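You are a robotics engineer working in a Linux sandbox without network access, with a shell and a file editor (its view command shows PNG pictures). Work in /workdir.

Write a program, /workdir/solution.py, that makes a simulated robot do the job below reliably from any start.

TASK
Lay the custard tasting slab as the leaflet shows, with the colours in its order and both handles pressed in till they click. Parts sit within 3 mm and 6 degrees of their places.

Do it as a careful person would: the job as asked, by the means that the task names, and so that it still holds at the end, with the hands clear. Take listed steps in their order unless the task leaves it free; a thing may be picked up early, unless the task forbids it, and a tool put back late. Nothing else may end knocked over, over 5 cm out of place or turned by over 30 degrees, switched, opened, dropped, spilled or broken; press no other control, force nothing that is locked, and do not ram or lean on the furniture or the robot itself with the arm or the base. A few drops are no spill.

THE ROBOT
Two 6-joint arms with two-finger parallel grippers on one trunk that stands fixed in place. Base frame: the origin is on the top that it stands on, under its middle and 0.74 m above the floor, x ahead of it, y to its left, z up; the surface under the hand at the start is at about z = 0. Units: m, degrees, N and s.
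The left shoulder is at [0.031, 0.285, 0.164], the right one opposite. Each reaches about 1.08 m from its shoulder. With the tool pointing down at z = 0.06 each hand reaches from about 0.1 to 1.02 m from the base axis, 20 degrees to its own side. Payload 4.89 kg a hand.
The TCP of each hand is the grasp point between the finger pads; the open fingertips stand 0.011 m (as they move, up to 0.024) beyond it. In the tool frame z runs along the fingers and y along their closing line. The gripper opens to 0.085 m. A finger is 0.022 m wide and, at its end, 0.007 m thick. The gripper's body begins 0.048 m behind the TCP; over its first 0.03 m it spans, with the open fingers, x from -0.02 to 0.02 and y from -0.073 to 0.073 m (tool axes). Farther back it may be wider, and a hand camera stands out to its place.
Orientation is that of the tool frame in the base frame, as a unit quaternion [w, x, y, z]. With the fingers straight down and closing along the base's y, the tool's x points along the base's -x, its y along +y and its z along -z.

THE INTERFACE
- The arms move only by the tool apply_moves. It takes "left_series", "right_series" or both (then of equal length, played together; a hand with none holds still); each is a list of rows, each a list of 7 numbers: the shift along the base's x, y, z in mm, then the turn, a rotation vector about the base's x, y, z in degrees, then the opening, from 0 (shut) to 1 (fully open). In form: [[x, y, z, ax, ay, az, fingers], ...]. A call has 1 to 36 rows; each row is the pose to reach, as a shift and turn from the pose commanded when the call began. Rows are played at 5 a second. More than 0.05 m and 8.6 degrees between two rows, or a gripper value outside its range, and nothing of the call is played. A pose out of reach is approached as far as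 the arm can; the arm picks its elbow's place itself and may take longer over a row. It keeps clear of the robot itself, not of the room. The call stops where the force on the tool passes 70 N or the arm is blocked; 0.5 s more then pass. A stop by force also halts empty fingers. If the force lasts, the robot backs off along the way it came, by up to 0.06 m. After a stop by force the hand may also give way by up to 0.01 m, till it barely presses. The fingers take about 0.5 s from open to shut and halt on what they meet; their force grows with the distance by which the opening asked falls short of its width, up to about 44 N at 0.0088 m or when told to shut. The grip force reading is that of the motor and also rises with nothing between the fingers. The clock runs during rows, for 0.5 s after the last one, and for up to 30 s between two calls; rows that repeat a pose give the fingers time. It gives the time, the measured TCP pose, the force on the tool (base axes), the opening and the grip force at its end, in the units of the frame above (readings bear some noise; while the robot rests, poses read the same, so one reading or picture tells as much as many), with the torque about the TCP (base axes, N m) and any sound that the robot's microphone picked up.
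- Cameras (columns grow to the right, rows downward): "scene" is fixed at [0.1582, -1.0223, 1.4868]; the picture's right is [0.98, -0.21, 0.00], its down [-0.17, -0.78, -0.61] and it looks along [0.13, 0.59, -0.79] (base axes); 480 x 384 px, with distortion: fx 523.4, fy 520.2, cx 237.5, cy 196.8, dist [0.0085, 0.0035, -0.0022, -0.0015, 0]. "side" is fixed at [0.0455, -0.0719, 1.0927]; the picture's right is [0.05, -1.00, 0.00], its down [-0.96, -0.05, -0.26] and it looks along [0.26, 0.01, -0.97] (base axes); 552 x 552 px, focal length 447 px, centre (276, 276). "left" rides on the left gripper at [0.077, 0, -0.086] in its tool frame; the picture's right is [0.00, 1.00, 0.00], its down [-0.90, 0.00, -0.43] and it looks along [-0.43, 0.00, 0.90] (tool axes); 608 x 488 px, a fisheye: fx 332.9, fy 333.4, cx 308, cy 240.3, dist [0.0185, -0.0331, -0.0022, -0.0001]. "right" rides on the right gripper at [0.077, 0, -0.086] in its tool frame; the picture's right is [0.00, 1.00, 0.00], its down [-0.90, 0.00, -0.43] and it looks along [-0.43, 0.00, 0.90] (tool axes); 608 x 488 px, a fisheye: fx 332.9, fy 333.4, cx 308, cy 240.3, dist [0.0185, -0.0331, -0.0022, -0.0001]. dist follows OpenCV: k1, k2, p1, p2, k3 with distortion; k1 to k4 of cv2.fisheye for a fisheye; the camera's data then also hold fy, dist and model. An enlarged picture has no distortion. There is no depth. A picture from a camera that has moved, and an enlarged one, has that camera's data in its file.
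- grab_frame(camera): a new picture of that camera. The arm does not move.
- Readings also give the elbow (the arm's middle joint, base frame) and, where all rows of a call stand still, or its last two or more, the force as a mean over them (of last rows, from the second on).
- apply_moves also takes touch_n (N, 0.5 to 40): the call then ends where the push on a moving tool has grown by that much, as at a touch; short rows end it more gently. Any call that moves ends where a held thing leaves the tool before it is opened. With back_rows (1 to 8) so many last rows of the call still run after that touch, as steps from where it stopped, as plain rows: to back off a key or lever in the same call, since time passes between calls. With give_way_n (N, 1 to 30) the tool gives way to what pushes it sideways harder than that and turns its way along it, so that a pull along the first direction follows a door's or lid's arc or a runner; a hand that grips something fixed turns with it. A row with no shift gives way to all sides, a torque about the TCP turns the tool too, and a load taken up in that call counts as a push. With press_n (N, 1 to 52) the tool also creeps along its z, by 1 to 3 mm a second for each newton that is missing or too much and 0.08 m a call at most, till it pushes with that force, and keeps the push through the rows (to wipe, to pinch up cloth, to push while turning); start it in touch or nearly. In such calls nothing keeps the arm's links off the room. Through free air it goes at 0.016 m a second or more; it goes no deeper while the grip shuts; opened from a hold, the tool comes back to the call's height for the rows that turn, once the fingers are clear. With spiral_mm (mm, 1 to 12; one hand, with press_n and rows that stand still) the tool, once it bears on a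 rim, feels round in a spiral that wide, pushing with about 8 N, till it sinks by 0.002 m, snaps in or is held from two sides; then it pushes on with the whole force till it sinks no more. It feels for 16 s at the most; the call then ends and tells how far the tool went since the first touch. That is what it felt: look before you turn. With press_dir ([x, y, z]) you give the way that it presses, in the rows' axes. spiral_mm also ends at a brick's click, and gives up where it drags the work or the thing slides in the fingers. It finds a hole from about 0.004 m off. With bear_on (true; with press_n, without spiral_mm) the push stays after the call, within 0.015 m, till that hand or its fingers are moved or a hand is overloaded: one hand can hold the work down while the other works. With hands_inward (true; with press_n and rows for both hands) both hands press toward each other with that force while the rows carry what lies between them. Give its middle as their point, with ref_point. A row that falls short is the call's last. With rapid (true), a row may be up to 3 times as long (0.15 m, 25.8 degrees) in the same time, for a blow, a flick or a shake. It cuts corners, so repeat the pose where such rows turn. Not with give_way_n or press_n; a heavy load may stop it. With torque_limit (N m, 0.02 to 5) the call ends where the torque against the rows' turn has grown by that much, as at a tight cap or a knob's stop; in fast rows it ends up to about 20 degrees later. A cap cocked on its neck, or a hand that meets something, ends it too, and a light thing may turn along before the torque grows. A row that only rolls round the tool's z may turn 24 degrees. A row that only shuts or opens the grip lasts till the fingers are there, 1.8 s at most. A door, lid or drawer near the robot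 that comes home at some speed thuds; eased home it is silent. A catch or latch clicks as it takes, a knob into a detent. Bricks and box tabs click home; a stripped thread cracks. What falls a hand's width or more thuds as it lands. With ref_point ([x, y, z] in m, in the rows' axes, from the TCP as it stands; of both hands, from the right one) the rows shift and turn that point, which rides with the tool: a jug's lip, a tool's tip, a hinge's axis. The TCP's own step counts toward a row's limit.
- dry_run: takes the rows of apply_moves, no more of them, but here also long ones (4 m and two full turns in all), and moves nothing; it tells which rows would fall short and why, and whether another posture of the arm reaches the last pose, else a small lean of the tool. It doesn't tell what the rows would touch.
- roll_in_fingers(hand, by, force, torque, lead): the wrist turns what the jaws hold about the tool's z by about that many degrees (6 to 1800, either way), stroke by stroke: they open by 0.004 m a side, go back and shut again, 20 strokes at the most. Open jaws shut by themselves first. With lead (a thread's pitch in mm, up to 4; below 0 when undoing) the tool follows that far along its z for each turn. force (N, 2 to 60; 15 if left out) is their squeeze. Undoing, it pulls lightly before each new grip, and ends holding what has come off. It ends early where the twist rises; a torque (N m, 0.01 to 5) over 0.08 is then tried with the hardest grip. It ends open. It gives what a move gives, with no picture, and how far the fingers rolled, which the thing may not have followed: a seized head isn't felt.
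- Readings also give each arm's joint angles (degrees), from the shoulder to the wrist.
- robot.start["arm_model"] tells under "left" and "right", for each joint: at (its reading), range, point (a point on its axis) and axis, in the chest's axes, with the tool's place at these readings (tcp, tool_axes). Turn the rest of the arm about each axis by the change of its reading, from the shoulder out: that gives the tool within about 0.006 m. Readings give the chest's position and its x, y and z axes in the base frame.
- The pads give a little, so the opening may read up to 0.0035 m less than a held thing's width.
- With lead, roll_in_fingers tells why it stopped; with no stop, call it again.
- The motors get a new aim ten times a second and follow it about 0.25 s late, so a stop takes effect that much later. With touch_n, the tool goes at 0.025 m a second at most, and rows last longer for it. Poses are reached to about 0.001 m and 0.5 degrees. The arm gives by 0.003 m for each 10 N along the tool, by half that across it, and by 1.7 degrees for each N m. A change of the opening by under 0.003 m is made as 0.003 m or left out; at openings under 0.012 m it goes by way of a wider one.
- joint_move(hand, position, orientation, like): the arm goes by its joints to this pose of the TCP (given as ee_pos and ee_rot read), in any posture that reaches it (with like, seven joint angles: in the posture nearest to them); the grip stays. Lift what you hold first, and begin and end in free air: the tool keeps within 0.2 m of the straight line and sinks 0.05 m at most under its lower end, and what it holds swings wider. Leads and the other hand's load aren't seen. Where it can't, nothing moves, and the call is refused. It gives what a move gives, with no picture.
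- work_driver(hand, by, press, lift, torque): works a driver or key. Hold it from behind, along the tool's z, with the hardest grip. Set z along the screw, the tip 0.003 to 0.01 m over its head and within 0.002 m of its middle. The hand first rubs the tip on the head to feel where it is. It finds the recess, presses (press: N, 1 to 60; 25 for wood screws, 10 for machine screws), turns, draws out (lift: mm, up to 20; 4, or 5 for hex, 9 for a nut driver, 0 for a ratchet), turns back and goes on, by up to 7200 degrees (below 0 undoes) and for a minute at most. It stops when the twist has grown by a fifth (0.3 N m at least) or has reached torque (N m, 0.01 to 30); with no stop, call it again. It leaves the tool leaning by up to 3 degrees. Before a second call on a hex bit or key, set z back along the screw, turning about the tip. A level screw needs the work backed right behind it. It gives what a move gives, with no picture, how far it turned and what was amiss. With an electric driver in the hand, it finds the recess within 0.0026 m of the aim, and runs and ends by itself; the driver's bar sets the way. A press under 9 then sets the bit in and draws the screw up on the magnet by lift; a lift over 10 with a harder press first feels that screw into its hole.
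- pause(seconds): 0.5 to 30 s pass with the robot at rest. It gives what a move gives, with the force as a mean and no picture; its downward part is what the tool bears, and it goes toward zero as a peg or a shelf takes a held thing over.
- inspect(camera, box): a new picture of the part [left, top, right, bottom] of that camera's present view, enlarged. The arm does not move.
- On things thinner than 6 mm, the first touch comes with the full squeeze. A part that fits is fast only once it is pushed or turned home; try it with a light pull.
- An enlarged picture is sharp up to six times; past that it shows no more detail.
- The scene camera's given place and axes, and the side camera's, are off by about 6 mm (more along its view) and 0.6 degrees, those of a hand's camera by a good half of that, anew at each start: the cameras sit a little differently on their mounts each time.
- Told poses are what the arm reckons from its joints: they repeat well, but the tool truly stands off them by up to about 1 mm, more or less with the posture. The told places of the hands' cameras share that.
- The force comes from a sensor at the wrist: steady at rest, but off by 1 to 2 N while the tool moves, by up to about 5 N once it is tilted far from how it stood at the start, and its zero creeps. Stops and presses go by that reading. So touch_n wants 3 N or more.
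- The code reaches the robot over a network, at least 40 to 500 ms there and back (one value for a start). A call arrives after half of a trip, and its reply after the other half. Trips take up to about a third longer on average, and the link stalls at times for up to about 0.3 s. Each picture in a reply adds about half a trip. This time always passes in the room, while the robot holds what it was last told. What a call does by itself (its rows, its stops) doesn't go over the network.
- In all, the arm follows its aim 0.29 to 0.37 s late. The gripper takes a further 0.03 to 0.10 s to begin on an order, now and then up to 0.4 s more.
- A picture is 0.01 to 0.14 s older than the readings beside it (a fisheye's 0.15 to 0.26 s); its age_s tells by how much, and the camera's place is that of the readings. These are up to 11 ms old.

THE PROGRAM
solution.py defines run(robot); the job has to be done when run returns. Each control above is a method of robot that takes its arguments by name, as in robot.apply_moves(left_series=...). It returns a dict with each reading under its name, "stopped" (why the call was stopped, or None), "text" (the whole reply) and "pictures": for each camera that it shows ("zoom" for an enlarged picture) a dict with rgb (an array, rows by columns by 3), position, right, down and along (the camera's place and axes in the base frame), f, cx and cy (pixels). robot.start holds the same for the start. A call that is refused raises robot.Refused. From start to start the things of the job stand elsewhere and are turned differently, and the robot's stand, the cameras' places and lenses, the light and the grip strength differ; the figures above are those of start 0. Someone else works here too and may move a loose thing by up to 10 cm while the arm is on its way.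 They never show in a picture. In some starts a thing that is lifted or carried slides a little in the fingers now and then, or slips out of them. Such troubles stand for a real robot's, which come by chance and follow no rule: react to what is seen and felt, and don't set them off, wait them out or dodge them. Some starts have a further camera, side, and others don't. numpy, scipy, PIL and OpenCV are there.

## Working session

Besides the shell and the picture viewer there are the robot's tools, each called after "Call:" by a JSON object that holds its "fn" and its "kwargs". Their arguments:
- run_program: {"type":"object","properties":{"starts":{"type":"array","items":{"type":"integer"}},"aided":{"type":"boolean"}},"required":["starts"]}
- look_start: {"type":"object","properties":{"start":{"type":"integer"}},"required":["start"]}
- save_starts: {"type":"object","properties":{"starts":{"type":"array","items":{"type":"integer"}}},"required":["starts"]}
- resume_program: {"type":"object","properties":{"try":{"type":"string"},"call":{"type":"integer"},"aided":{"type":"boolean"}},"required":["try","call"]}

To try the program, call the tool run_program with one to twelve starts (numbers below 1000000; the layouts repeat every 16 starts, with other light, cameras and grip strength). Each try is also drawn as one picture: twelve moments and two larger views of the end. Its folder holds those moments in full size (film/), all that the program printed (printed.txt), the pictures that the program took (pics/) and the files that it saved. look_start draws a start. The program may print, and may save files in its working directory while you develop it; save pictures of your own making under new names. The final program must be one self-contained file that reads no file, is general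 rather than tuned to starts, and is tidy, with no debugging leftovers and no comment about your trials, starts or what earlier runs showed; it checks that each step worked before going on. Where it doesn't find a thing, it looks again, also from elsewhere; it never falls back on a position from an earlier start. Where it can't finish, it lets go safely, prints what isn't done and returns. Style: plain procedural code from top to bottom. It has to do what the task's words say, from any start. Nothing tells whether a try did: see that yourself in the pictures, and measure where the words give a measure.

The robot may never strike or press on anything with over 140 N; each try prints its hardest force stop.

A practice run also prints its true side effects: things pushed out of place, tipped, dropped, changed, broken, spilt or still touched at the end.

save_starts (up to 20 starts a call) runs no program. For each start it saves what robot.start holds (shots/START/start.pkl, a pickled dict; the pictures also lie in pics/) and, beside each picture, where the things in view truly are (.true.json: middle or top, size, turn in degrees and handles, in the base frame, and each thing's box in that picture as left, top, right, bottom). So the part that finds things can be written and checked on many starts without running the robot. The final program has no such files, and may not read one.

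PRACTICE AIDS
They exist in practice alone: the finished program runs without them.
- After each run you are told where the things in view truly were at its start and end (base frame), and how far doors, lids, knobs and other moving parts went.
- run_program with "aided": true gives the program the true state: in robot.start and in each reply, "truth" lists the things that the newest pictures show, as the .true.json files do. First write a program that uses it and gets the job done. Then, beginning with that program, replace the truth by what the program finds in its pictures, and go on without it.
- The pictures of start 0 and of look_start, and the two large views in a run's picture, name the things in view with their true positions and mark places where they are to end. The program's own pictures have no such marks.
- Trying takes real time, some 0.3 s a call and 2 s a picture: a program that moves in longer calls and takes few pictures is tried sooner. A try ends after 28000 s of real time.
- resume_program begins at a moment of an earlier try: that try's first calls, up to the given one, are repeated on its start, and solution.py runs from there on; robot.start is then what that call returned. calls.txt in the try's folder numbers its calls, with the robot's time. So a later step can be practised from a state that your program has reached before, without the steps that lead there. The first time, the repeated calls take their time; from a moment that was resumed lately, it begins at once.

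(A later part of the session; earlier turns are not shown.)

```bash
cd /workdir && ls && wc -l src/*.py && cat build.py && cat ed.py
```

```text
base.py
build.py
cache
cal.pkl
cal0.py
cal1.py
cal16.npy
cal16_0.0.npy
cal16_0.5.npy
cal2.py
chk.py
col.pkl
col2.pkl
dev.py
e1.py
e2.py
ed.py
ex1.py
ex2.py
ex3.py
ex4.py
ex5.py
found.pkl
found_old.pkl
gt.pkl
lg.sh
meas.py
meas2.py
mont.py
o0.txt
o1.txt
p1.py
p10.py
p11.py
p12.py
p13.py
p14.py
p15.py
p16.py
p17.py
p18.py
p19.py
p2.py
p20.py
p3.py
p4.py
p5.py
p6.py
p7.py
p8.py
p9.py
pics
runs
shots
solution.py
src
src_bak1
src_bak2
src_bak3
src_bak4
src_bak5
src_bak6
start0
t1.py
t10.py
t11.py
t12.py
t13.py
t14.py
t2.py
t20.py
t21.py
t22.py
t23.py
t24.py
t25.py
t26.py
t27.py
t28.py
t29.py
t3.py
t30.py
t31.py
t32.py
t33.py
t34.out
t34.py
t35.py
t36.py
t37.py
t4.py
t40.py
t41.py
t42.py
t43.py
t44.py
t45.py
t46.py
t47.py
t48.py
t49.py
t5.py
t50.py
t51.py
t52.py
t53.py
t54.py
t6.py
t7.py
t8.out
t8.py
t9.py
v
vis0.py
    72 src/a_head.py
    99 src/b_kin.py
   102 src/c_models.py
   201 src/d_vision.py
   277 src/e_search.py
   108 src/f_room.py
   130 src/g_motion.py
   168 src/h_look.py
   276 src/i_plan.py
   418 src/j_task.py
    45 src/t_base.py
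    46 src/t_data.py
    68 src/t_phys1.py
    43 src/t_phys2.py
    17 src/x_drag.py
    53 src/x_drop.py
    35 src/x_flat.py
    34 src/x_side.py
    72 src/z_dev.py
  2264 total
import sys,re
mods=['a_head','b_kin','c_models','d_vision','e_search','f_room','g_motion','h_look','i_plan','j_task']
s=''.join(open(f'/workdir/src/{m}.py').read().rstrip('\n')+'\n' for m in mods)
s=re.sub(r'\n+(# -{20})',r'\n\n\n\1',s)
if 'final' in sys.argv: s=''.join(l for l in s.splitlines(True) if not l.rstrip().endswith('# dev'))
else:
    s+=open('/workdir/src/z_dev.py').read()
    for f in sys.argv[1:]: s+=open(f).read()
open('/workdir/solution.py','w').write(s); compile(s,'solution.py','exec'); print(len(s.splitlines()),'lines')
def sub(f,a,b):
    f='/workdir/src/'+f+'.py'; s=open(f).read(); assert s.count(a)==1,(f,a,s.count(a)); open(f,'w').write(s.replace(a,b))
def redef(f,name,new):
    import re
    f='/workdir/src/'+f+'.py'; s=open(f).read()
    m=re.search(r'^def '+name+r'\(.*?(?=^\S|\Z)',s,re.S|re.M); 
    i=m.start(); j=re.search(r'\n(?=[^\s#]|# -----)|\Z',s[i:]).start()+i
    open(f,'w').write(s[:i]+(new.strip('\n')+'\n\n\n' if new else '')+s[j:].lstrip('\n'))
```

```bash
cd /workdir && cat src/j_task.py
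```

```text
# ---------------------------------------------------------------- picking, passing and placing

HOVER = 0.026
ATTEMPTS = 12


def take_hold(hand, thing, grip):
    """Shuts the fingers on the thing, which they centre between them; lightly if only their very tips reach it."""
    set_fingers(hand, grip.width - 2.5 * MM if grip.shallow else 0)
    dev_log('grip', hand, thing.shape.name, opening(hand), grip.width, state.reply[hand + '_contact_force'])  # dev
    if not has_hold(hand, grip.width):
        set_fingers(hand, openings(grip)[1])
        raise Mishap(f'the fingers missed the {thing.shape.name}')
    offset = apply(inverse(tool(hand)) @ thing.pose, grip.point) - apply(inverse(grip.pose), grip.point)
    state.holds[hand] = Record(**{**vars(grip), 'pose': grip.pose @ pose(-offset * (1, 0, 1)), 'thing': thing})


def release(hand, gap):
    del state.holds[hand]
    set_fingers(hand, gap)


def come_near(hand, T, gap):
    """Takes an empty hand to just behind a pose among the things, and opens it so wide."""
    backed = T @ shift(z=-BACK_OFF)
    make_room(hand, [T, backed])
    travel(hand, risen(backed, gripper(FULL_GAP)))
    state.gaps[hand] = gap
    glide(hand, backed)


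def pick(plan, thing):
    """Stops with the fingertips just over the thing, checks its pose there and takes it."""
    hand, grip = plan.hand, plan.grip
    planned = thing.pose @ grip.pose
    over = shift(z=max(apply(inverse(grip.pose), thing.shape.corners)[:, 2].min() - fingertip(plan.gap) - 4 * MM, -BACK_OFF))
    try:
        come_near(hand, planned, plan.gap)
        approach(hand, planned @ over)
        view = look(hand, middle(thing), thing.shape.radius + 0.02)
        T, support = max((fit(thing, [view], thing.pose, springs((loose, loose, 0.6), (1.5, 1.5, loose)), reaches)
                          for loose, reaches in ((1.5, (3,)), (5, (9, 3)))), key=lambda result: result[1])
        dev_log('pregrasp', thing.shape.name, support, *difference(thing.pose @ pose(grip.point), T @ pose(grip.point)))  # dev
        dev_views('pre', [view], [thing], T)  # dev
        if support < 0.68 or np.linalg.norm(apply(T, grip.point) - apply(thing.pose, grip.point)) > 4 * MM:
            raise Mishap(f'the {thing.shape.name} is not where it was')
        thing.pose = T
        settle(hand, T @ grip.pose @ over)
        approach(hand, T @ grip.pose)
        if grip.shallow:
            set_fingers(hand, grip.width + 4 * MM)
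            glide(hand, tool(hand) @ shift(z=5 * MM), 0.002, touch_n=3.5)
        dev_log('at', *difference(T @ grip.pose, tool(hand)), state.reply[hand + '_contact_force'], state.reply['stopped'] is not None)  # dev
        take_hold(hand, thing, grip)
    except Mishap:
        state.failed_grips.append(planned)
        lose(thing)
        raise
    withdraw(hand)


def measure_hold(hand, views, T):
    """Finds how the thing sits in the fingers, with the tool at T in the views."""
    hold = state.holds[hand]
    guess = T @ inverse(hold.pose)
    rod = guess[:3, :3] @ hold.rod
    looseness = np.linalg.inv(springs((3, 0.6, 3), (1, 5, 1), T[:3, :3]))
    looseness[3:, 3:] += np.outer(rod, rod) * np.radians(12) ** 2

    def attempt(roll, pitch=0, slide=(0, 0, 0), wider=1):
        moved = pose(hold.point) @ turn(hold.rod, roll) @ turn(hold.pose[:3, 1], pitch) @ pose(hold.pose[:3, :3] @ slide - hold.point)
        return fit(hold.thing, views, guess @ moved, np.linalg.inv(wider ** 2 * looseness), (4 * wider, 2 * wider), hold.point)

    found, support = max((attempt(roll) for roll in ((0, -20, 20) if rod.any() else (0,))), key=lambda result: result[1])
    dev_log('hold', hold.thing.shape.name, support, *difference(inverse(T) @ guess @ pose(hold.point), inverse(T) @ found @ pose(hold.point)))  # dev
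    if support < 0.75:
        others = [attempt(rng.normal(0, 25), rng.normal(0, 15), rng.normal(0, (5, 0, 5)) * MM, 2) for _ in range(8)]
        found, support = max([(found, support + 0.05), *others], key=lambda result: result[1])
        dev_log('hold again', support, *difference(inverse(T) @ guess @ pose(hold.point), inverse(T) @ found @ pose(hold.point)))  # dev
    dev_views('hold', views, [hold.thing, state.slab], found)  # dev
    if support < 0.5:
        raise Mishap(f'the {hold.thing.shape.name} was not made out in the hand')
    hold.pose = inverse(found) @ T
    hold.thing.pose = tool(hand) @ inverse(hold.pose)


def hand_over(giver, plan, there):
    taker, hold = OTHER[giver], state.holds[giver]
    thing = hold.thing
    make_room(giver, [plan.pose @ hold.pose])
    travel(giver, plan.pose @ hold.pose)
    travel(taker, thing.pose @ plan.grip.pose @ shift(z=-0.1))
    measure_hold(giver, [look(hand, middle(thing), thing.shape.radius + 0.015) for hand in HANDS], tool(giver))
    plan = handing_over(giver, hold, thing, there, near=plan.grip)
    if plan is None:
        raise Mishap(f'the {thing.shape.name} has shifted in the hand')
    state.gaps[taker] = openings(plan.grip)[0]
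    glide(taker, thing.pose @ plan.grip.pose @ shift(z=-0.07))
    approach(taker, thing.pose @ plan.grip.pose)
    take_hold(taker, thing, plan.grip)
    release(giver, openings(hold)[1])
    glide(giver, tool(giver) @ shift(z=-0.1), 0.012)


def watch(hand, thing, spot, poses):
    """Brings the other hand to where it sees the thing and its place from the side, clear of these poses of the working hand."""
    points = np.vstack([apply(thing.pose, thing.shape.skin[::20]), spot + lathe((0.01, 0), sides=4)])
    own, arms = (tool(hand) @ CAMERA)[:3, 3] - spot, {hand: present(hand, loaded=False)}

    def drawback(line):
        unseen = hidden(Record(pose=pose(spot + 0.3 * line), arms=arms), points, thing).mean()
        return (((angle(line, Z) - 55) / 25) ** 2 + ((angle(line, own) - 85) / 50) ** 2 + 3 * unseen
                + 8 * max(0, 0.6 - abs(line @ tool(hand)[:3, 1])) ** 2)

    others = list(filter(None, [present(hand)] + [reach(hand, T, FULL_GAP) for T in poses]))
    travel(OTHER[hand], viewpoint(OTHER[hand], spot + 0.02 * Z, 0.3, drawback, others))


def look_at_place(hand, spot, needed):
    """Views of a place on the slab from where the hands are, this hand's first."""
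    return register([look(h, spot + 0.02 * Z, 0.085) for h in (hand, OTHER[hand])], spot, needed)


def check_laid(job, views):
    """Measures a laid thing, takes it as not laid if it is out of its place, and tells whether it was made out."""
    thing = job.thing
    seat = min(seats(job), key=lambda goal: angle(goal[:3, 0], thing.pose[:3, 0]))
    yaws, least_support = ((0, -15, 15, 165, 180, 195), 0.82) if job.shape is SPOON else ((0,), 0.74)
    results = [fit(thing, views, guess, springs(1.5, (3, 3, 8)), (4, 2)) for guess in [thing.pose] + [seat @ turn(Z, yaw) for yaw in yaws]]
    T, support = max(results, key=lambda result: result[1] - 0.015 * (angle(result[0][:3, 0], thing.pose[:3, 0]) > 90))
    thing.pose = shift(z=max(0, seat[2, 3] - T[2, 3])) @ T
    distance = np.linalg.norm(middle(thing) - apply(seat, job.shape.middle))
    degrees = angle(T[:3, 2], seat[:3, 2]) if job.yaws is ALL_ROUND else np.linalg.norm(difference(T, seat)[1])
    dev_log('verify', thing.shape.name, [f[1] for f in results], distance, degrees, *difference(seat, T))  # dev
    thing.laid = job.shape is HANDLE or (support > least_support and distance < 2.6 * MM and degrees < 4.6)
    return support > least_support


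def slab_views(hand, spot, radius, azimuths):
    """Views of a part of the slab from several sides."""
    return register([look_from(hand, spot + 0.02 * Z, radius, 0.15 + radius, 40, azimuth * SIDE[hand]) for azimuth in azimuths], spot, 2)


def look_again(hand, job):
    """Takes a closer look at a thing that seems out of its place, before it is touched again."""
    if not job.thing.laid:
        views = slab_views(hand, slab_spot(job), 0.085, (160, 80, -110, 0))
        if not check_laid(job, views):
            lose(job.thing)
        dev_views('again', views, [job.thing, state.slab])  # dev


def lower(hand, T, forces):
    """Lowers what the hand holds to a pose, a little harder after each touch; tells whether it got there."""
    for force in forces:
        glide(hand, pose(T[:3, 3] * (0, 0, 1) + tool(hand)[:3, 3] * (1, 1, 0) - 4 * MM * Z, tool(hand)[:3, :3]), 0.003, touch_n=force)
        dev_log('lower', force, *difference(T, tool(hand)), state.reply[hand + '_contact_force'], state.reply['stopped'] is not None, state.clicks)  # dev
        if tool(hand)[2, 3] < T[2, 3] + 2 * MM:
            return True
    return False


def insert(hand, T):
    """Lowers what the hand holds into its place, trying again a little to each side if it lands on the rim."""
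    sideways = unit(T[:3, 1] * (1, 1, 0))
    for along, across in ((0, 0), (1.3, 0), (-1.3, 0), (0, 1.3), (0, -1.3), (2.6, 0), (-2.6, 0)):
        settle(hand, pose((along * cross(sideways, Z) + across * sideways + 20 * Z) * MM) @ T)
        if lower(hand, T, (4, 7, 10)):
            return True
    return False


def leave(hand, job, gap):
    """Lets go of a thing in its place and checks how it sits."""
    release(hand, gap)
    withdraw(hand)
    set_fingers(hand, FULL_GAP)
    views = look_at_place(hand, slab_spot(job), 1)
    check_laid(job, views)
    dev_views('done', views, [job.thing, state.slab])  # dev
    look_again(hand, job)


def place(hand, job, plan):
    """Hovers over the place, measures the thing against the slab, sets it in; a spoon is then turned true if need be."""
    hold, goal = state.holds[hand], plan.goal
    thing, spot = hold.thing, slab_spot(job)
    hover = shift(z=HOVER) @ goal
    make_room(hand, [goal @ hold.pose])
    travel(hand, risen(hover @ hold.pose, present(hand).boxes))
    approach(hand, hover @ hold.pose)
    backed = goal @ hold.pose @ shift(z=-BACK_OFF)
    watch(hand, thing, spot, [goal @ hold.pose, backed, risen(backed, gripper(FULL_GAP))])
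    for _ in range(3):
        views = look_at_place(hand, spot, 2)
        before, correction = hold.pose, views[0].correction
        measure_hold(hand, views, correction @ tool(hand))
        offset, rotation = difference(goal @ before, goal @ hold.pose)
        if np.linalg.norm(offset) < 3 * MM and np.linalg.norm(rotation) < 3:
            break
        if access(hand, goal @ hold.pose, hold, scene_round(spot, thing)) is None:
            raise Mishap(f'the {thing.shape.name} has shifted in the hand')
        approach(hand, inverse(correction) @ hover @ hold.pose)
    T = inverse(correction) @ goal @ hold.pose
    state.clicks = 0
    if not insert(hand, T):
        raise Mishap(f'the {thing.shape.name} does not go into its place')
    if job.shape is HANDLE:
        for force in (16, 24, 34):
            if not state.clicks or tool(hand)[2, 3] > T[2, 3] + 0.7 * MM and force < 30:
                lower(hand, T, [force])
        if not state.clicks:
            raise Mishap('the handle did not click')
        thing.laid = True
    T, thing.pose = tool(hand), correction @ thing.pose
    leave(hand, job, plan.gap)
    if job.shape is SPOON and thing.pose is not None:
        twist = difference(thing.pose, goal)[1][2]
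        turned = pose(spot) @ turn(Z, twist) @ pose(-spot) @ T
        if 2.5 < abs(twist) < 20 and access(hand, turned, hold, scene_round(spot, thing)):
            thing.laid = False
            come_near(hand, T, plan.gap)
            approach(hand, T)
            take_hold(hand, thing, hold)
            glide(hand, turned)
            leave(hand, job, plan.gap)
    if not thing.laid:
        raise Mishap(f'the {thing.shape.name} does not sit right')


def carry(hand, job):
    """Sets down what the hand holds, or passes it to the other hand if that can do it better."""
    hold = state.holds[hand]
    there = destination(hold.thing, job)
    direct = placing(hand, hold, there)
    passed = None if direct and direct.cost < HANDING_OVER + 0.5 else handing_over(hand, hold, hold.thing, there)
    dev_log('carry', hand, direct and direct.cost, passed and passed.cost)  # dev
    if passed and (direct is None or passed.cost < direct.cost):
        hand_over(hand, passed, there)
    elif direct:
        place(hand, job, direct)
    else:
        put_aside(hand)
        raise Mishap(f'the {hold.thing.shape.name} cannot be laid as it is held')


def put_aside(hand):
    """Sets what the hand holds on a free part of the table, in a way that it can rest."""
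    hold, points = state.holds[hand], surroundings()
    thing = hold.thing
    ways = [(leaning(T @ hold.pose), T) for rest in thing.shape.rests for T in (rest, rest @ turn(Z, 180))]
    resting = min([*ways, (5, DOWN @ inverse(hold.pose))], key=lambda way: way[0])[1]
    resting = shift(*-apply(resting, thing.shape.middle)[:2], -apply(resting, thing.shape.corners)[:, 2].min()) @ resting
    room = np.minimum(cKDTree(points[:, :2]).query(TABLE_SPOTS[:, :2])[0], 0.09)
    spots = TABLE_SPOTS[np.argsort(0.03 * np.linalg.norm(TABLE_SPOTS - middle(thing), axis=1) - room)[:60]]
    downs = [pose(spot) @ turn(Z, yaw) @ resting @ hold.pose for spot in spots for yaw in range(0, 360, 45)]
    for T in downs:
        arms = [reach(hand, shift(z=z) @ T, FULL_GAP) for z in (0, 0.12)]
        if all(arm and arm_room(arm, points) > 0 and abs(arm.joints[5]) < 100 for arm in arms):
            make_room(hand, [T])
            travel(hand, shift(z=0.12) @ T)
            break
    glide(hand, shift(z=-tool(hand)[2, 3]) @ tool(hand), 0.004, touch_n=4)
    release(hand, openings(hold)[0])
    lose(thing)
    withdraw(hand)


def push(plan, thing):
    """Slides a thing that no grip can get at out into the open."""
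    hand, T = plan.hand, plan.pose
    make_room(hand, [T, pose(plan.offset) @ T])
    travel(hand, risen(T, gripper(FULL_GAP)))
    set_fingers(hand, 0)
    lose(thing)
    glide(hand, shift(z=8 * MM) @ T, 0.006, touch_n=4) or glide(hand, T, 0.002, touch_n=4)
    dev_log('push down', *difference(T, tool(hand)), state.reply[hand + '_contact_force'], state.reply['stopped'] is not None)  # dev
    start = tool(hand)
    glide(hand, pose(plan.offset) @ start, 0.004, touch_n=5)
    dev_log('push end', *difference(start, tool(hand)), state.reply[hand + '_contact_force'], plan.offset)  # dev
    thing.last_place += tool(hand)[:3, 3] - start[:3, 3]
    glide(hand, tool(hand) @ shift(z=-BACK_OFF), 0.012)


def fetch(job):
    """Picks up a thing for the job; one that already lies at its place comes first."""
    things = [thing for thing in state.things if thing.shape is job.shape and not thing.laid]
    if job.thing is not None:
        things = [job.thing]
    if all(thing.pose is None for thing in things):
        search(things)
    known = [thing for thing in things if thing.pose is not None]
    for thing in sorted(known, key=lambda thing: np.linalg.norm(middle(thing) - seats(job)[0, :3, 3]) - 20 * middle(thing)[2]):
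        plan = plan_pick(thing, job)
        dev_log('plan', thing.shape.name, middle(thing), plan and (plan.hand, plan.cost, plan.grip.point, plan.gap, angle((thing.pose @ plan.grip.pose)[:3, 2], -Z)))  # dev
        if plan:
            job.thing = thing
            return pick(plan, thing)
    plan = plan_push(known[0])
    if plan:
        push(plan, known[0])
    for thing in known:
        lose(thing)
    raise Mishap(f'no grip on the {job.shape.name} is free')


def clear_away():
    """After a mishap, brings both hands up into free air."""
    for hand in sorted(HANDS, key=lambda hand: hand in state.holds):
        if underside(tool(hand), present(hand).boxes) < TRANSIT - 0.01 or arms_apart(present(hand), present(OTHER[hand])) < 0.015:
            if hand not in state.holds and state.gaps[hand] == 0:
                set_fingers(hand, 0.02)
            withdraw(hand)


def lay(job):
    """Gets one part into its place, trying again after a mishap."""
    mishaps = 0
    while job.thing is None or not job.thing.laid:
        try:
            if mishaps:
                clear_away()
            if state.slab.doubted:
                find_slab(next(hand for hand in HANDS if hand not in state.holds))
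            if state.holds:
                carry(next(iter(state.holds)), job)
            else:
                fetch(job)
        except Mishap as mishap:
            mishaps += 1
            print(f'{job.name}: {mishap}')
            dev_log('MISHAP', job.name, mishap)  # dev
            if mishaps == ATTEMPTS:
                raise


# ---------------------------------------------------------------- the job

def list_jobs(order):
    """The leaflet's steps, one entry for each part."""
    rows = [*((HANDLE, x, 0, 36, (0, 180)) for x in HANDLE_XS),
            *((POTS[flavour], x, POT_Y, -8, ALL_ROUND) for flavour, x in zip(order, POT_XS)),
            *((LID, x, POT_Y, 22, ALL_ROUND) for x in POT_XS),
            *((TAGS[flavour], x, SLOT_Y, -9, (0, 180)) for flavour, x in zip(order, POT_XS)),
            (SHAKER, 0, BACK_Y, -8.4, ALL_ROUND), *((SPOON, x, BACK_Y, 38.2, (0,)) for x in SPOON_XS)]
    return [Record(name=f'{form.name} at {x} mm', shape=form, place=shift(x * MM, y * MM, z * MM), yaws=yaws, thing=None)
            for form, x, y, z, yaws in rows]


def add_things(forms):
    things = [Record(shape=form, pose=None, laid=False, last_place=None) for form in forms]
    state.things += things
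    return things


def get_bearings():
    """Finds the slab, the leaflet, the walls and the parts, and gives the order of the flavours."""
    state.slab, state.leaflet, *posts = add_things([SLAB, LEAFLET, POST, POST])
    for post, hand in zip(posts, HANDS):
        post.pose = pose(shoulder(hand) * (1, 1, 0))
    for hand in HANDS:
        park(hand)
    order = read_leaflet('right')
    find_slab('right')
    beside = state.slab.pose[:3, 3] + 0.34 * Y * [[1], [-1]]
    survey('right', beside[1], 0.2, add_things([BOARDS['right'], *[HANDLE] * 2, *[SPOON] * 4, *TAGS.values()]))
    find_slab('left')
    view = look_from('left', np.array([0.4, 0.42, 0]), 0.4, 0.48)
    edges = (table_edge([view], np.linspace((0.45, 0.3, 0), (0.45, 0.58, 0), 12), X) - 0.04,
             table_edge([view], np.linspace((0.2, 0.45, 0), (0.55, 0.45, 0), 12), Y))
    state.walls = np.maximum(state.walls, edges)
    dev_log('walls', edges)  # dev
    survey('left', beside[0], 0.2, add_things([BOARDS['left'], *POTS.values(), *[LID] * 4, SHAKER]))
    dev_log('missing', [thing.shape.name for thing in state.things if thing.pose is None])  # dev
    return order


def inspect_slab(jobs):
    """Looks over the finished slab from both ends, to see that no part has been disturbed."""
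    for hand in HANDS:
        centre = state.slab.pose[:3, 3]
        near = [job for job in jobs if job.shape.kind != 'pot' and (slab_spot(job) - centre)[1] * SIDE[hand] > 0]
        views = slab_views(hand, centre + 0.08 * SIDE[hand] * Y, 0.125, (180, 110, 50))
        for job in near:
            check_laid(job, views)
        dev_views('final', views, state.things)  # dev
        for job in near:
            look_again(hand, job)


def run(robot):
    vars(state).update(robot=robot, reply=robot.start, things=[], holds={}, white={}, calibrated=set(), clicks=0, failed_grips=[],
                       walls=np.array([0.63, 0.6]), mount={hand: np.eye(4) for hand in HANDS}, gaps={hand: FULL_GAP for hand in HANDS})
    jobs = list_jobs(FLAVOURS)
    try:
        jobs = list_jobs(get_bearings())
        for job in jobs:
            dev_log('JOB', job.name)  # dev
            lay(job)
        inspect_slab(jobs)
        for job in jobs:
            lay(job)
    except Mishap as mishap:
        print(f'Stopping: {mishap}')
    try:
        clear_away()
        for hand in list(state.holds):
            put_aside(hand)
        for hand in HANDS:
            park(hand)
    except Mishap as mishap:
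        print(f'The hands could not be put away: {mishap}')
    undone = [job.name for job in jobs if job.thing is None or not job.thing.laid]
    print('Not done: ' + ', '.join(undone) if undone else 'The slab is laid.')
```

```bash
cd /workdir && cat src/h_look.py
```

```text
# ---------------------------------------------------------------- looking

def look(hand, target, radius):
    """An enlarged picture of a ball round the target, from where the hand is."""
    lens, local = state.robot.start['pictures'][hand], apply(inverse(tool(hand) @ CAMERA), target)
    size = np.array(lens['rgb'].shape[1::-1])
    half = min(lens['f'] * np.arctan(radius / np.linalg.norm(local)), size[1] / 2)
    centre = (lens['cx'], lens['cy']) + lens['f'] * np.radians(angle(local, Z)) * unit(local[:2])
    centre = np.clip(centre, half, size - half)
    reply = state.robot.inspect(camera=hand, box=[int(edge) for edge in (*(centre - half), *(centre + half))])
    return make_view(hand, reply['pictures']['zoom'], {h: present(h, loaded=False) for h in HANDS})


def bearing(tilt, azimuth):
    return turn(Z, azimuth) @ turn(Y, tilt)


def viewpoint(hand, target, distance, drawback, others, heading=None):
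    """The tool's pose for a look at the target; drawback rates the directions to look from.

    Others are stances of the other arm to keep clear of; the first is the one that it has meanwhile.
    """
    points, now, best = surroundings(), stance(hand, present(hand).joints, FULL_GAP), (np.inf, None)
    bearings = [bearing(tilt, azimuth) for tilt in (0, 15, 25, 35, 45, 55, 65) for azimuth in range(0, 360, 15 if tilt else 360)]
    for cost, B in sorted(((drawback(B[:3, 2]), B) for B in bearings), key=lambda entry: entry[0]):
        choices = []
        for scale, spin in itertools.product((1, 0.85, 1.2), range(0, 360, 30)) if cost < best[0] else ():
            T = pose(target) @ B @ shift(z=distance * scale) @ turn(Z, spin) @ turn(X, 170) @ inverse(CAMERA)
            arm = reach(hand, T, FULL_GAP) if angle(T[:3, 2], -Z) < 60 else None
            if arm:
                effort = np.abs(arm.joints - now.joints).max() / 300 if heading is None else angle(T[:3, 1], turn(Z, heading)[:3, 1]) / 60
                blocking = max(0, 0.12 - cdist(np.linspace((T @ CAMERA)[:3, 3], target, 12), arm.balls).min())
                choices.append((cost + effort + 3 * abs(scale - 1) + (angle(T[:3, 2], -Z) / 70) ** 2 + (blocking / 0.015) ** 2, arm))
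        for total, arm in sorted(choices, key=lambda entry: entry[0]):
            if (total < best[0] and arm_room(arm, points) > 0.005 and underside(arm.pose, arm.boxes) > TRANSIT
                    and hand_room(points, arm.pose, arm.boxes, 0.04) > 0.03 and all(arms_apart(arm, other) > 0.025 for other in others)):
                total += 4 * (route(now, arm, others[0], FULL_GAP, None, tries=0) is None)
                best = min(best, (total, arm.pose), key=lambda entry: entry[0])
    if best[1] is None:
        raise Mishap(f'the {hand} hand finds no place to look from')
    return best[1]


def look_from(hand, target, radius, distance, tilt=0, azimuth=0, heading=None):
    """Goes as near to that side of the target as the arm can, and takes a picture."""
    other = present(OTHER[hand]) if OTHER[hand] in state.holds else stance(OTHER[hand], PARKED, FULL_GAP)
    T = viewpoint(hand, target, distance, lambda line: (angle(line, bearing(tilt, azimuth)[:3, 2]) / 12) ** 2, [other], heading)
    make_room(hand, [T])
    travel(hand, T)
    return look(hand, target, radius)


def middle(thing):
    return apply(thing.pose, thing.shape.middle)


def lose(thing):
    """Forgets a thing's pose, but for where it was last."""
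    if thing.pose is not None:
        thing.last_place, thing.pose = middle(thing), None


def survey(hand, centre, radius, wanted, spin=0, least_support=0.7):
    """Looks at a part of the table from all round, checks the things known there and seeks the wanted ones."""
    centre = np.array([*centre[:2], 0.02])
    views = [look_from(hand, centre, 1.2 * radius, 0.2 + radius)]
    views += [look_from(hand, centre, radius, 0.17 + radius, 35, azimuth * SIDE[hand] + spin) for azimuth in (80, 170, -100, -10)]
    doubted = []
    for thing in [thing for thing in state.things if thing.pose is not None and not thing.laid]:
        if thing.shape.kind == 'board' and np.linalg.norm(middle(thing) - centre) < 0.25:
            T, support = fit(thing, views, thing.pose, ON_TABLE, (12, 4))
        elif thing.shape.loose and sightings(thing, views, thing.pose) > 2:
            T, support = fit(thing, views, thing.pose, springs(2, 4), (4,))
        else:
            continue
        dev_log('recheck', thing.shape.name, support, *difference(thing.pose, T))  # dev
        if support > 0.7:
            thing.pose = T
        else:
            doubted.append((thing, thing.pose))
            lose(thing)
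    sought = [thing for thing in state.things if any(thing is other for other in wanted + [thing for thing, _ in doubted])]
    for _, alike in itertools.groupby(sought, lambda thing: id(thing.shape)):
        find(list(alike), views, least_support)
    for thing, T in doubted:
        thing.pose = T if thing.pose is None and not (thing.shape.loose and clashes(thing.shape, T)) else thing.pose
    dev_views('survey', views, state.things)  # dev


def search(things):
    """Looks for lost things, first where they were last and then all over the table, until one of them is found."""
    spots = [thing.last_place for thing in things if thing.last_place is not None][:1]
    spots += sorted(block((0.27, 0.45), (-0.4, -0.2, 0, 0.22, 0.44), [0]), key=lambda spot: np.linalg.norm(spot - spots[0]) if spots else 0)
    for least_support, spot in itertools.product((0.78, 0.68), spots):
        for _ in range(2):
            survey('left' if spot[1] > 0.03 else 'right', spot, 0.16, things, rng.uniform(-25, 25), least_support)
            found = [thing for thing in things if thing.pose is not None]
            if not found:
                break
            if np.linalg.norm((middle(found[0]) - spot)[:2]) < 0.1:
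                return
            spot = middle(found[0])
            for thing in found:
                lose(thing)
    raise Mishap(f'no {things[0].shape.name} was found')


def register(views, spot, needed):
    """Keeps the views that show the slab round the spot, each corrected so that the slab lies where it is known to be."""
    slab, shown = state.slab, []
    for view in views:
        T, support = fit(slab, [view], slab.pose, springs(2, 0.25), (3,), apply(inverse(slab.pose), spot))
        dev_log('register', view.hand, support, apply(T @ inverse(slab.pose), spot) - spot, difference(slab.pose, T)[1])  # dev
        if support > 0.5:
            view.correction = slab.pose @ inverse(T)
            view.pose = view.correction @ view.pose
            shown.append(view)
    if len(shown) < needed:
        slab.doubted = True
        raise Mishap('the slab is not where it was')
    return shown


def read_leaflet(hand):
    """Finds the leaflet at the back of the table and gives the order of the flavours."""
    for y, distance, tilt in ((0.03, 0.42, 45), (-0.08, 0.46, 35), (0.14, 0.46, 35), (0.03, 0.5, 55)):
        view = look_from(hand, np.array([0.6, y, 0.12]), 0.27, distance, tilt, 180, heading=0)
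        find_leaflet(state.leaflet, view)
        order = state.leaflet.pose is not None and read_order(view, state.leaflet)
        dev_views('leaflet', [view], [state.leaflet])  # dev
        if order:
            return order
    raise Mishap('the leaflet could not be read')


def find_slab(hand):
    """Finds the slab, with what is laid on it, and fits the hand's camera to it."""
    slab, before = state.slab, state.slab.pose
    for spot in ((0.37, 0.03), (0.33, -0.1), (0.33, 0.16), (0.27, 0.03)):
        view = look_from(hand, np.array([*spot, 0.02]), 0.26, 0.42, heading=0)
        slab.pose = None
        if hand not in state.calibrated:
            take_white(hand, [view], slab)
        find([slab], [view])
        if slab.pose is None:
            slab.pose = before
            continue
        views = [view] + [look_from(hand, slab.pose[:3, 3], 0.17, 0.3, tilt, azimuth * SIDE[hand], heading)
                          for tilt, azimuth, heading in ((25, 90, 90), (35, 180, 0), (25, -60, -90))]
        for _ in range(2):
            share = calibrate(hand, views, slab)
            ways = [fit(slab, views, slab.pose @ turn(Z, yaw), springs((2, 2, 0.2), (0.05, 0.05, 1)), (2,)) for yaw in (0, 180)]
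            slab.pose, support = max(ways, key=lambda way: way[1])
            dev_log('calibrate', hand, share, [w[1] for w in ways], slab.pose[:3, 3], *difference(np.eye(4), state.mount[hand]))  # dev
        dev_views('slab', views, [slab])  # dev
        if share > 0.7 and support > 0.7:
            take_white(hand, views, slab)
            for thing in state.things:
                if thing.laid:
                    thing.pose = slab.pose @ inverse(before) @ thing.pose
            slab.doubted = False
            state.calibrated.add(hand)
            return
        state.mount[hand] = np.eye(4)
    slab.pose = before
    raise Mishap('the slab was not found')
```

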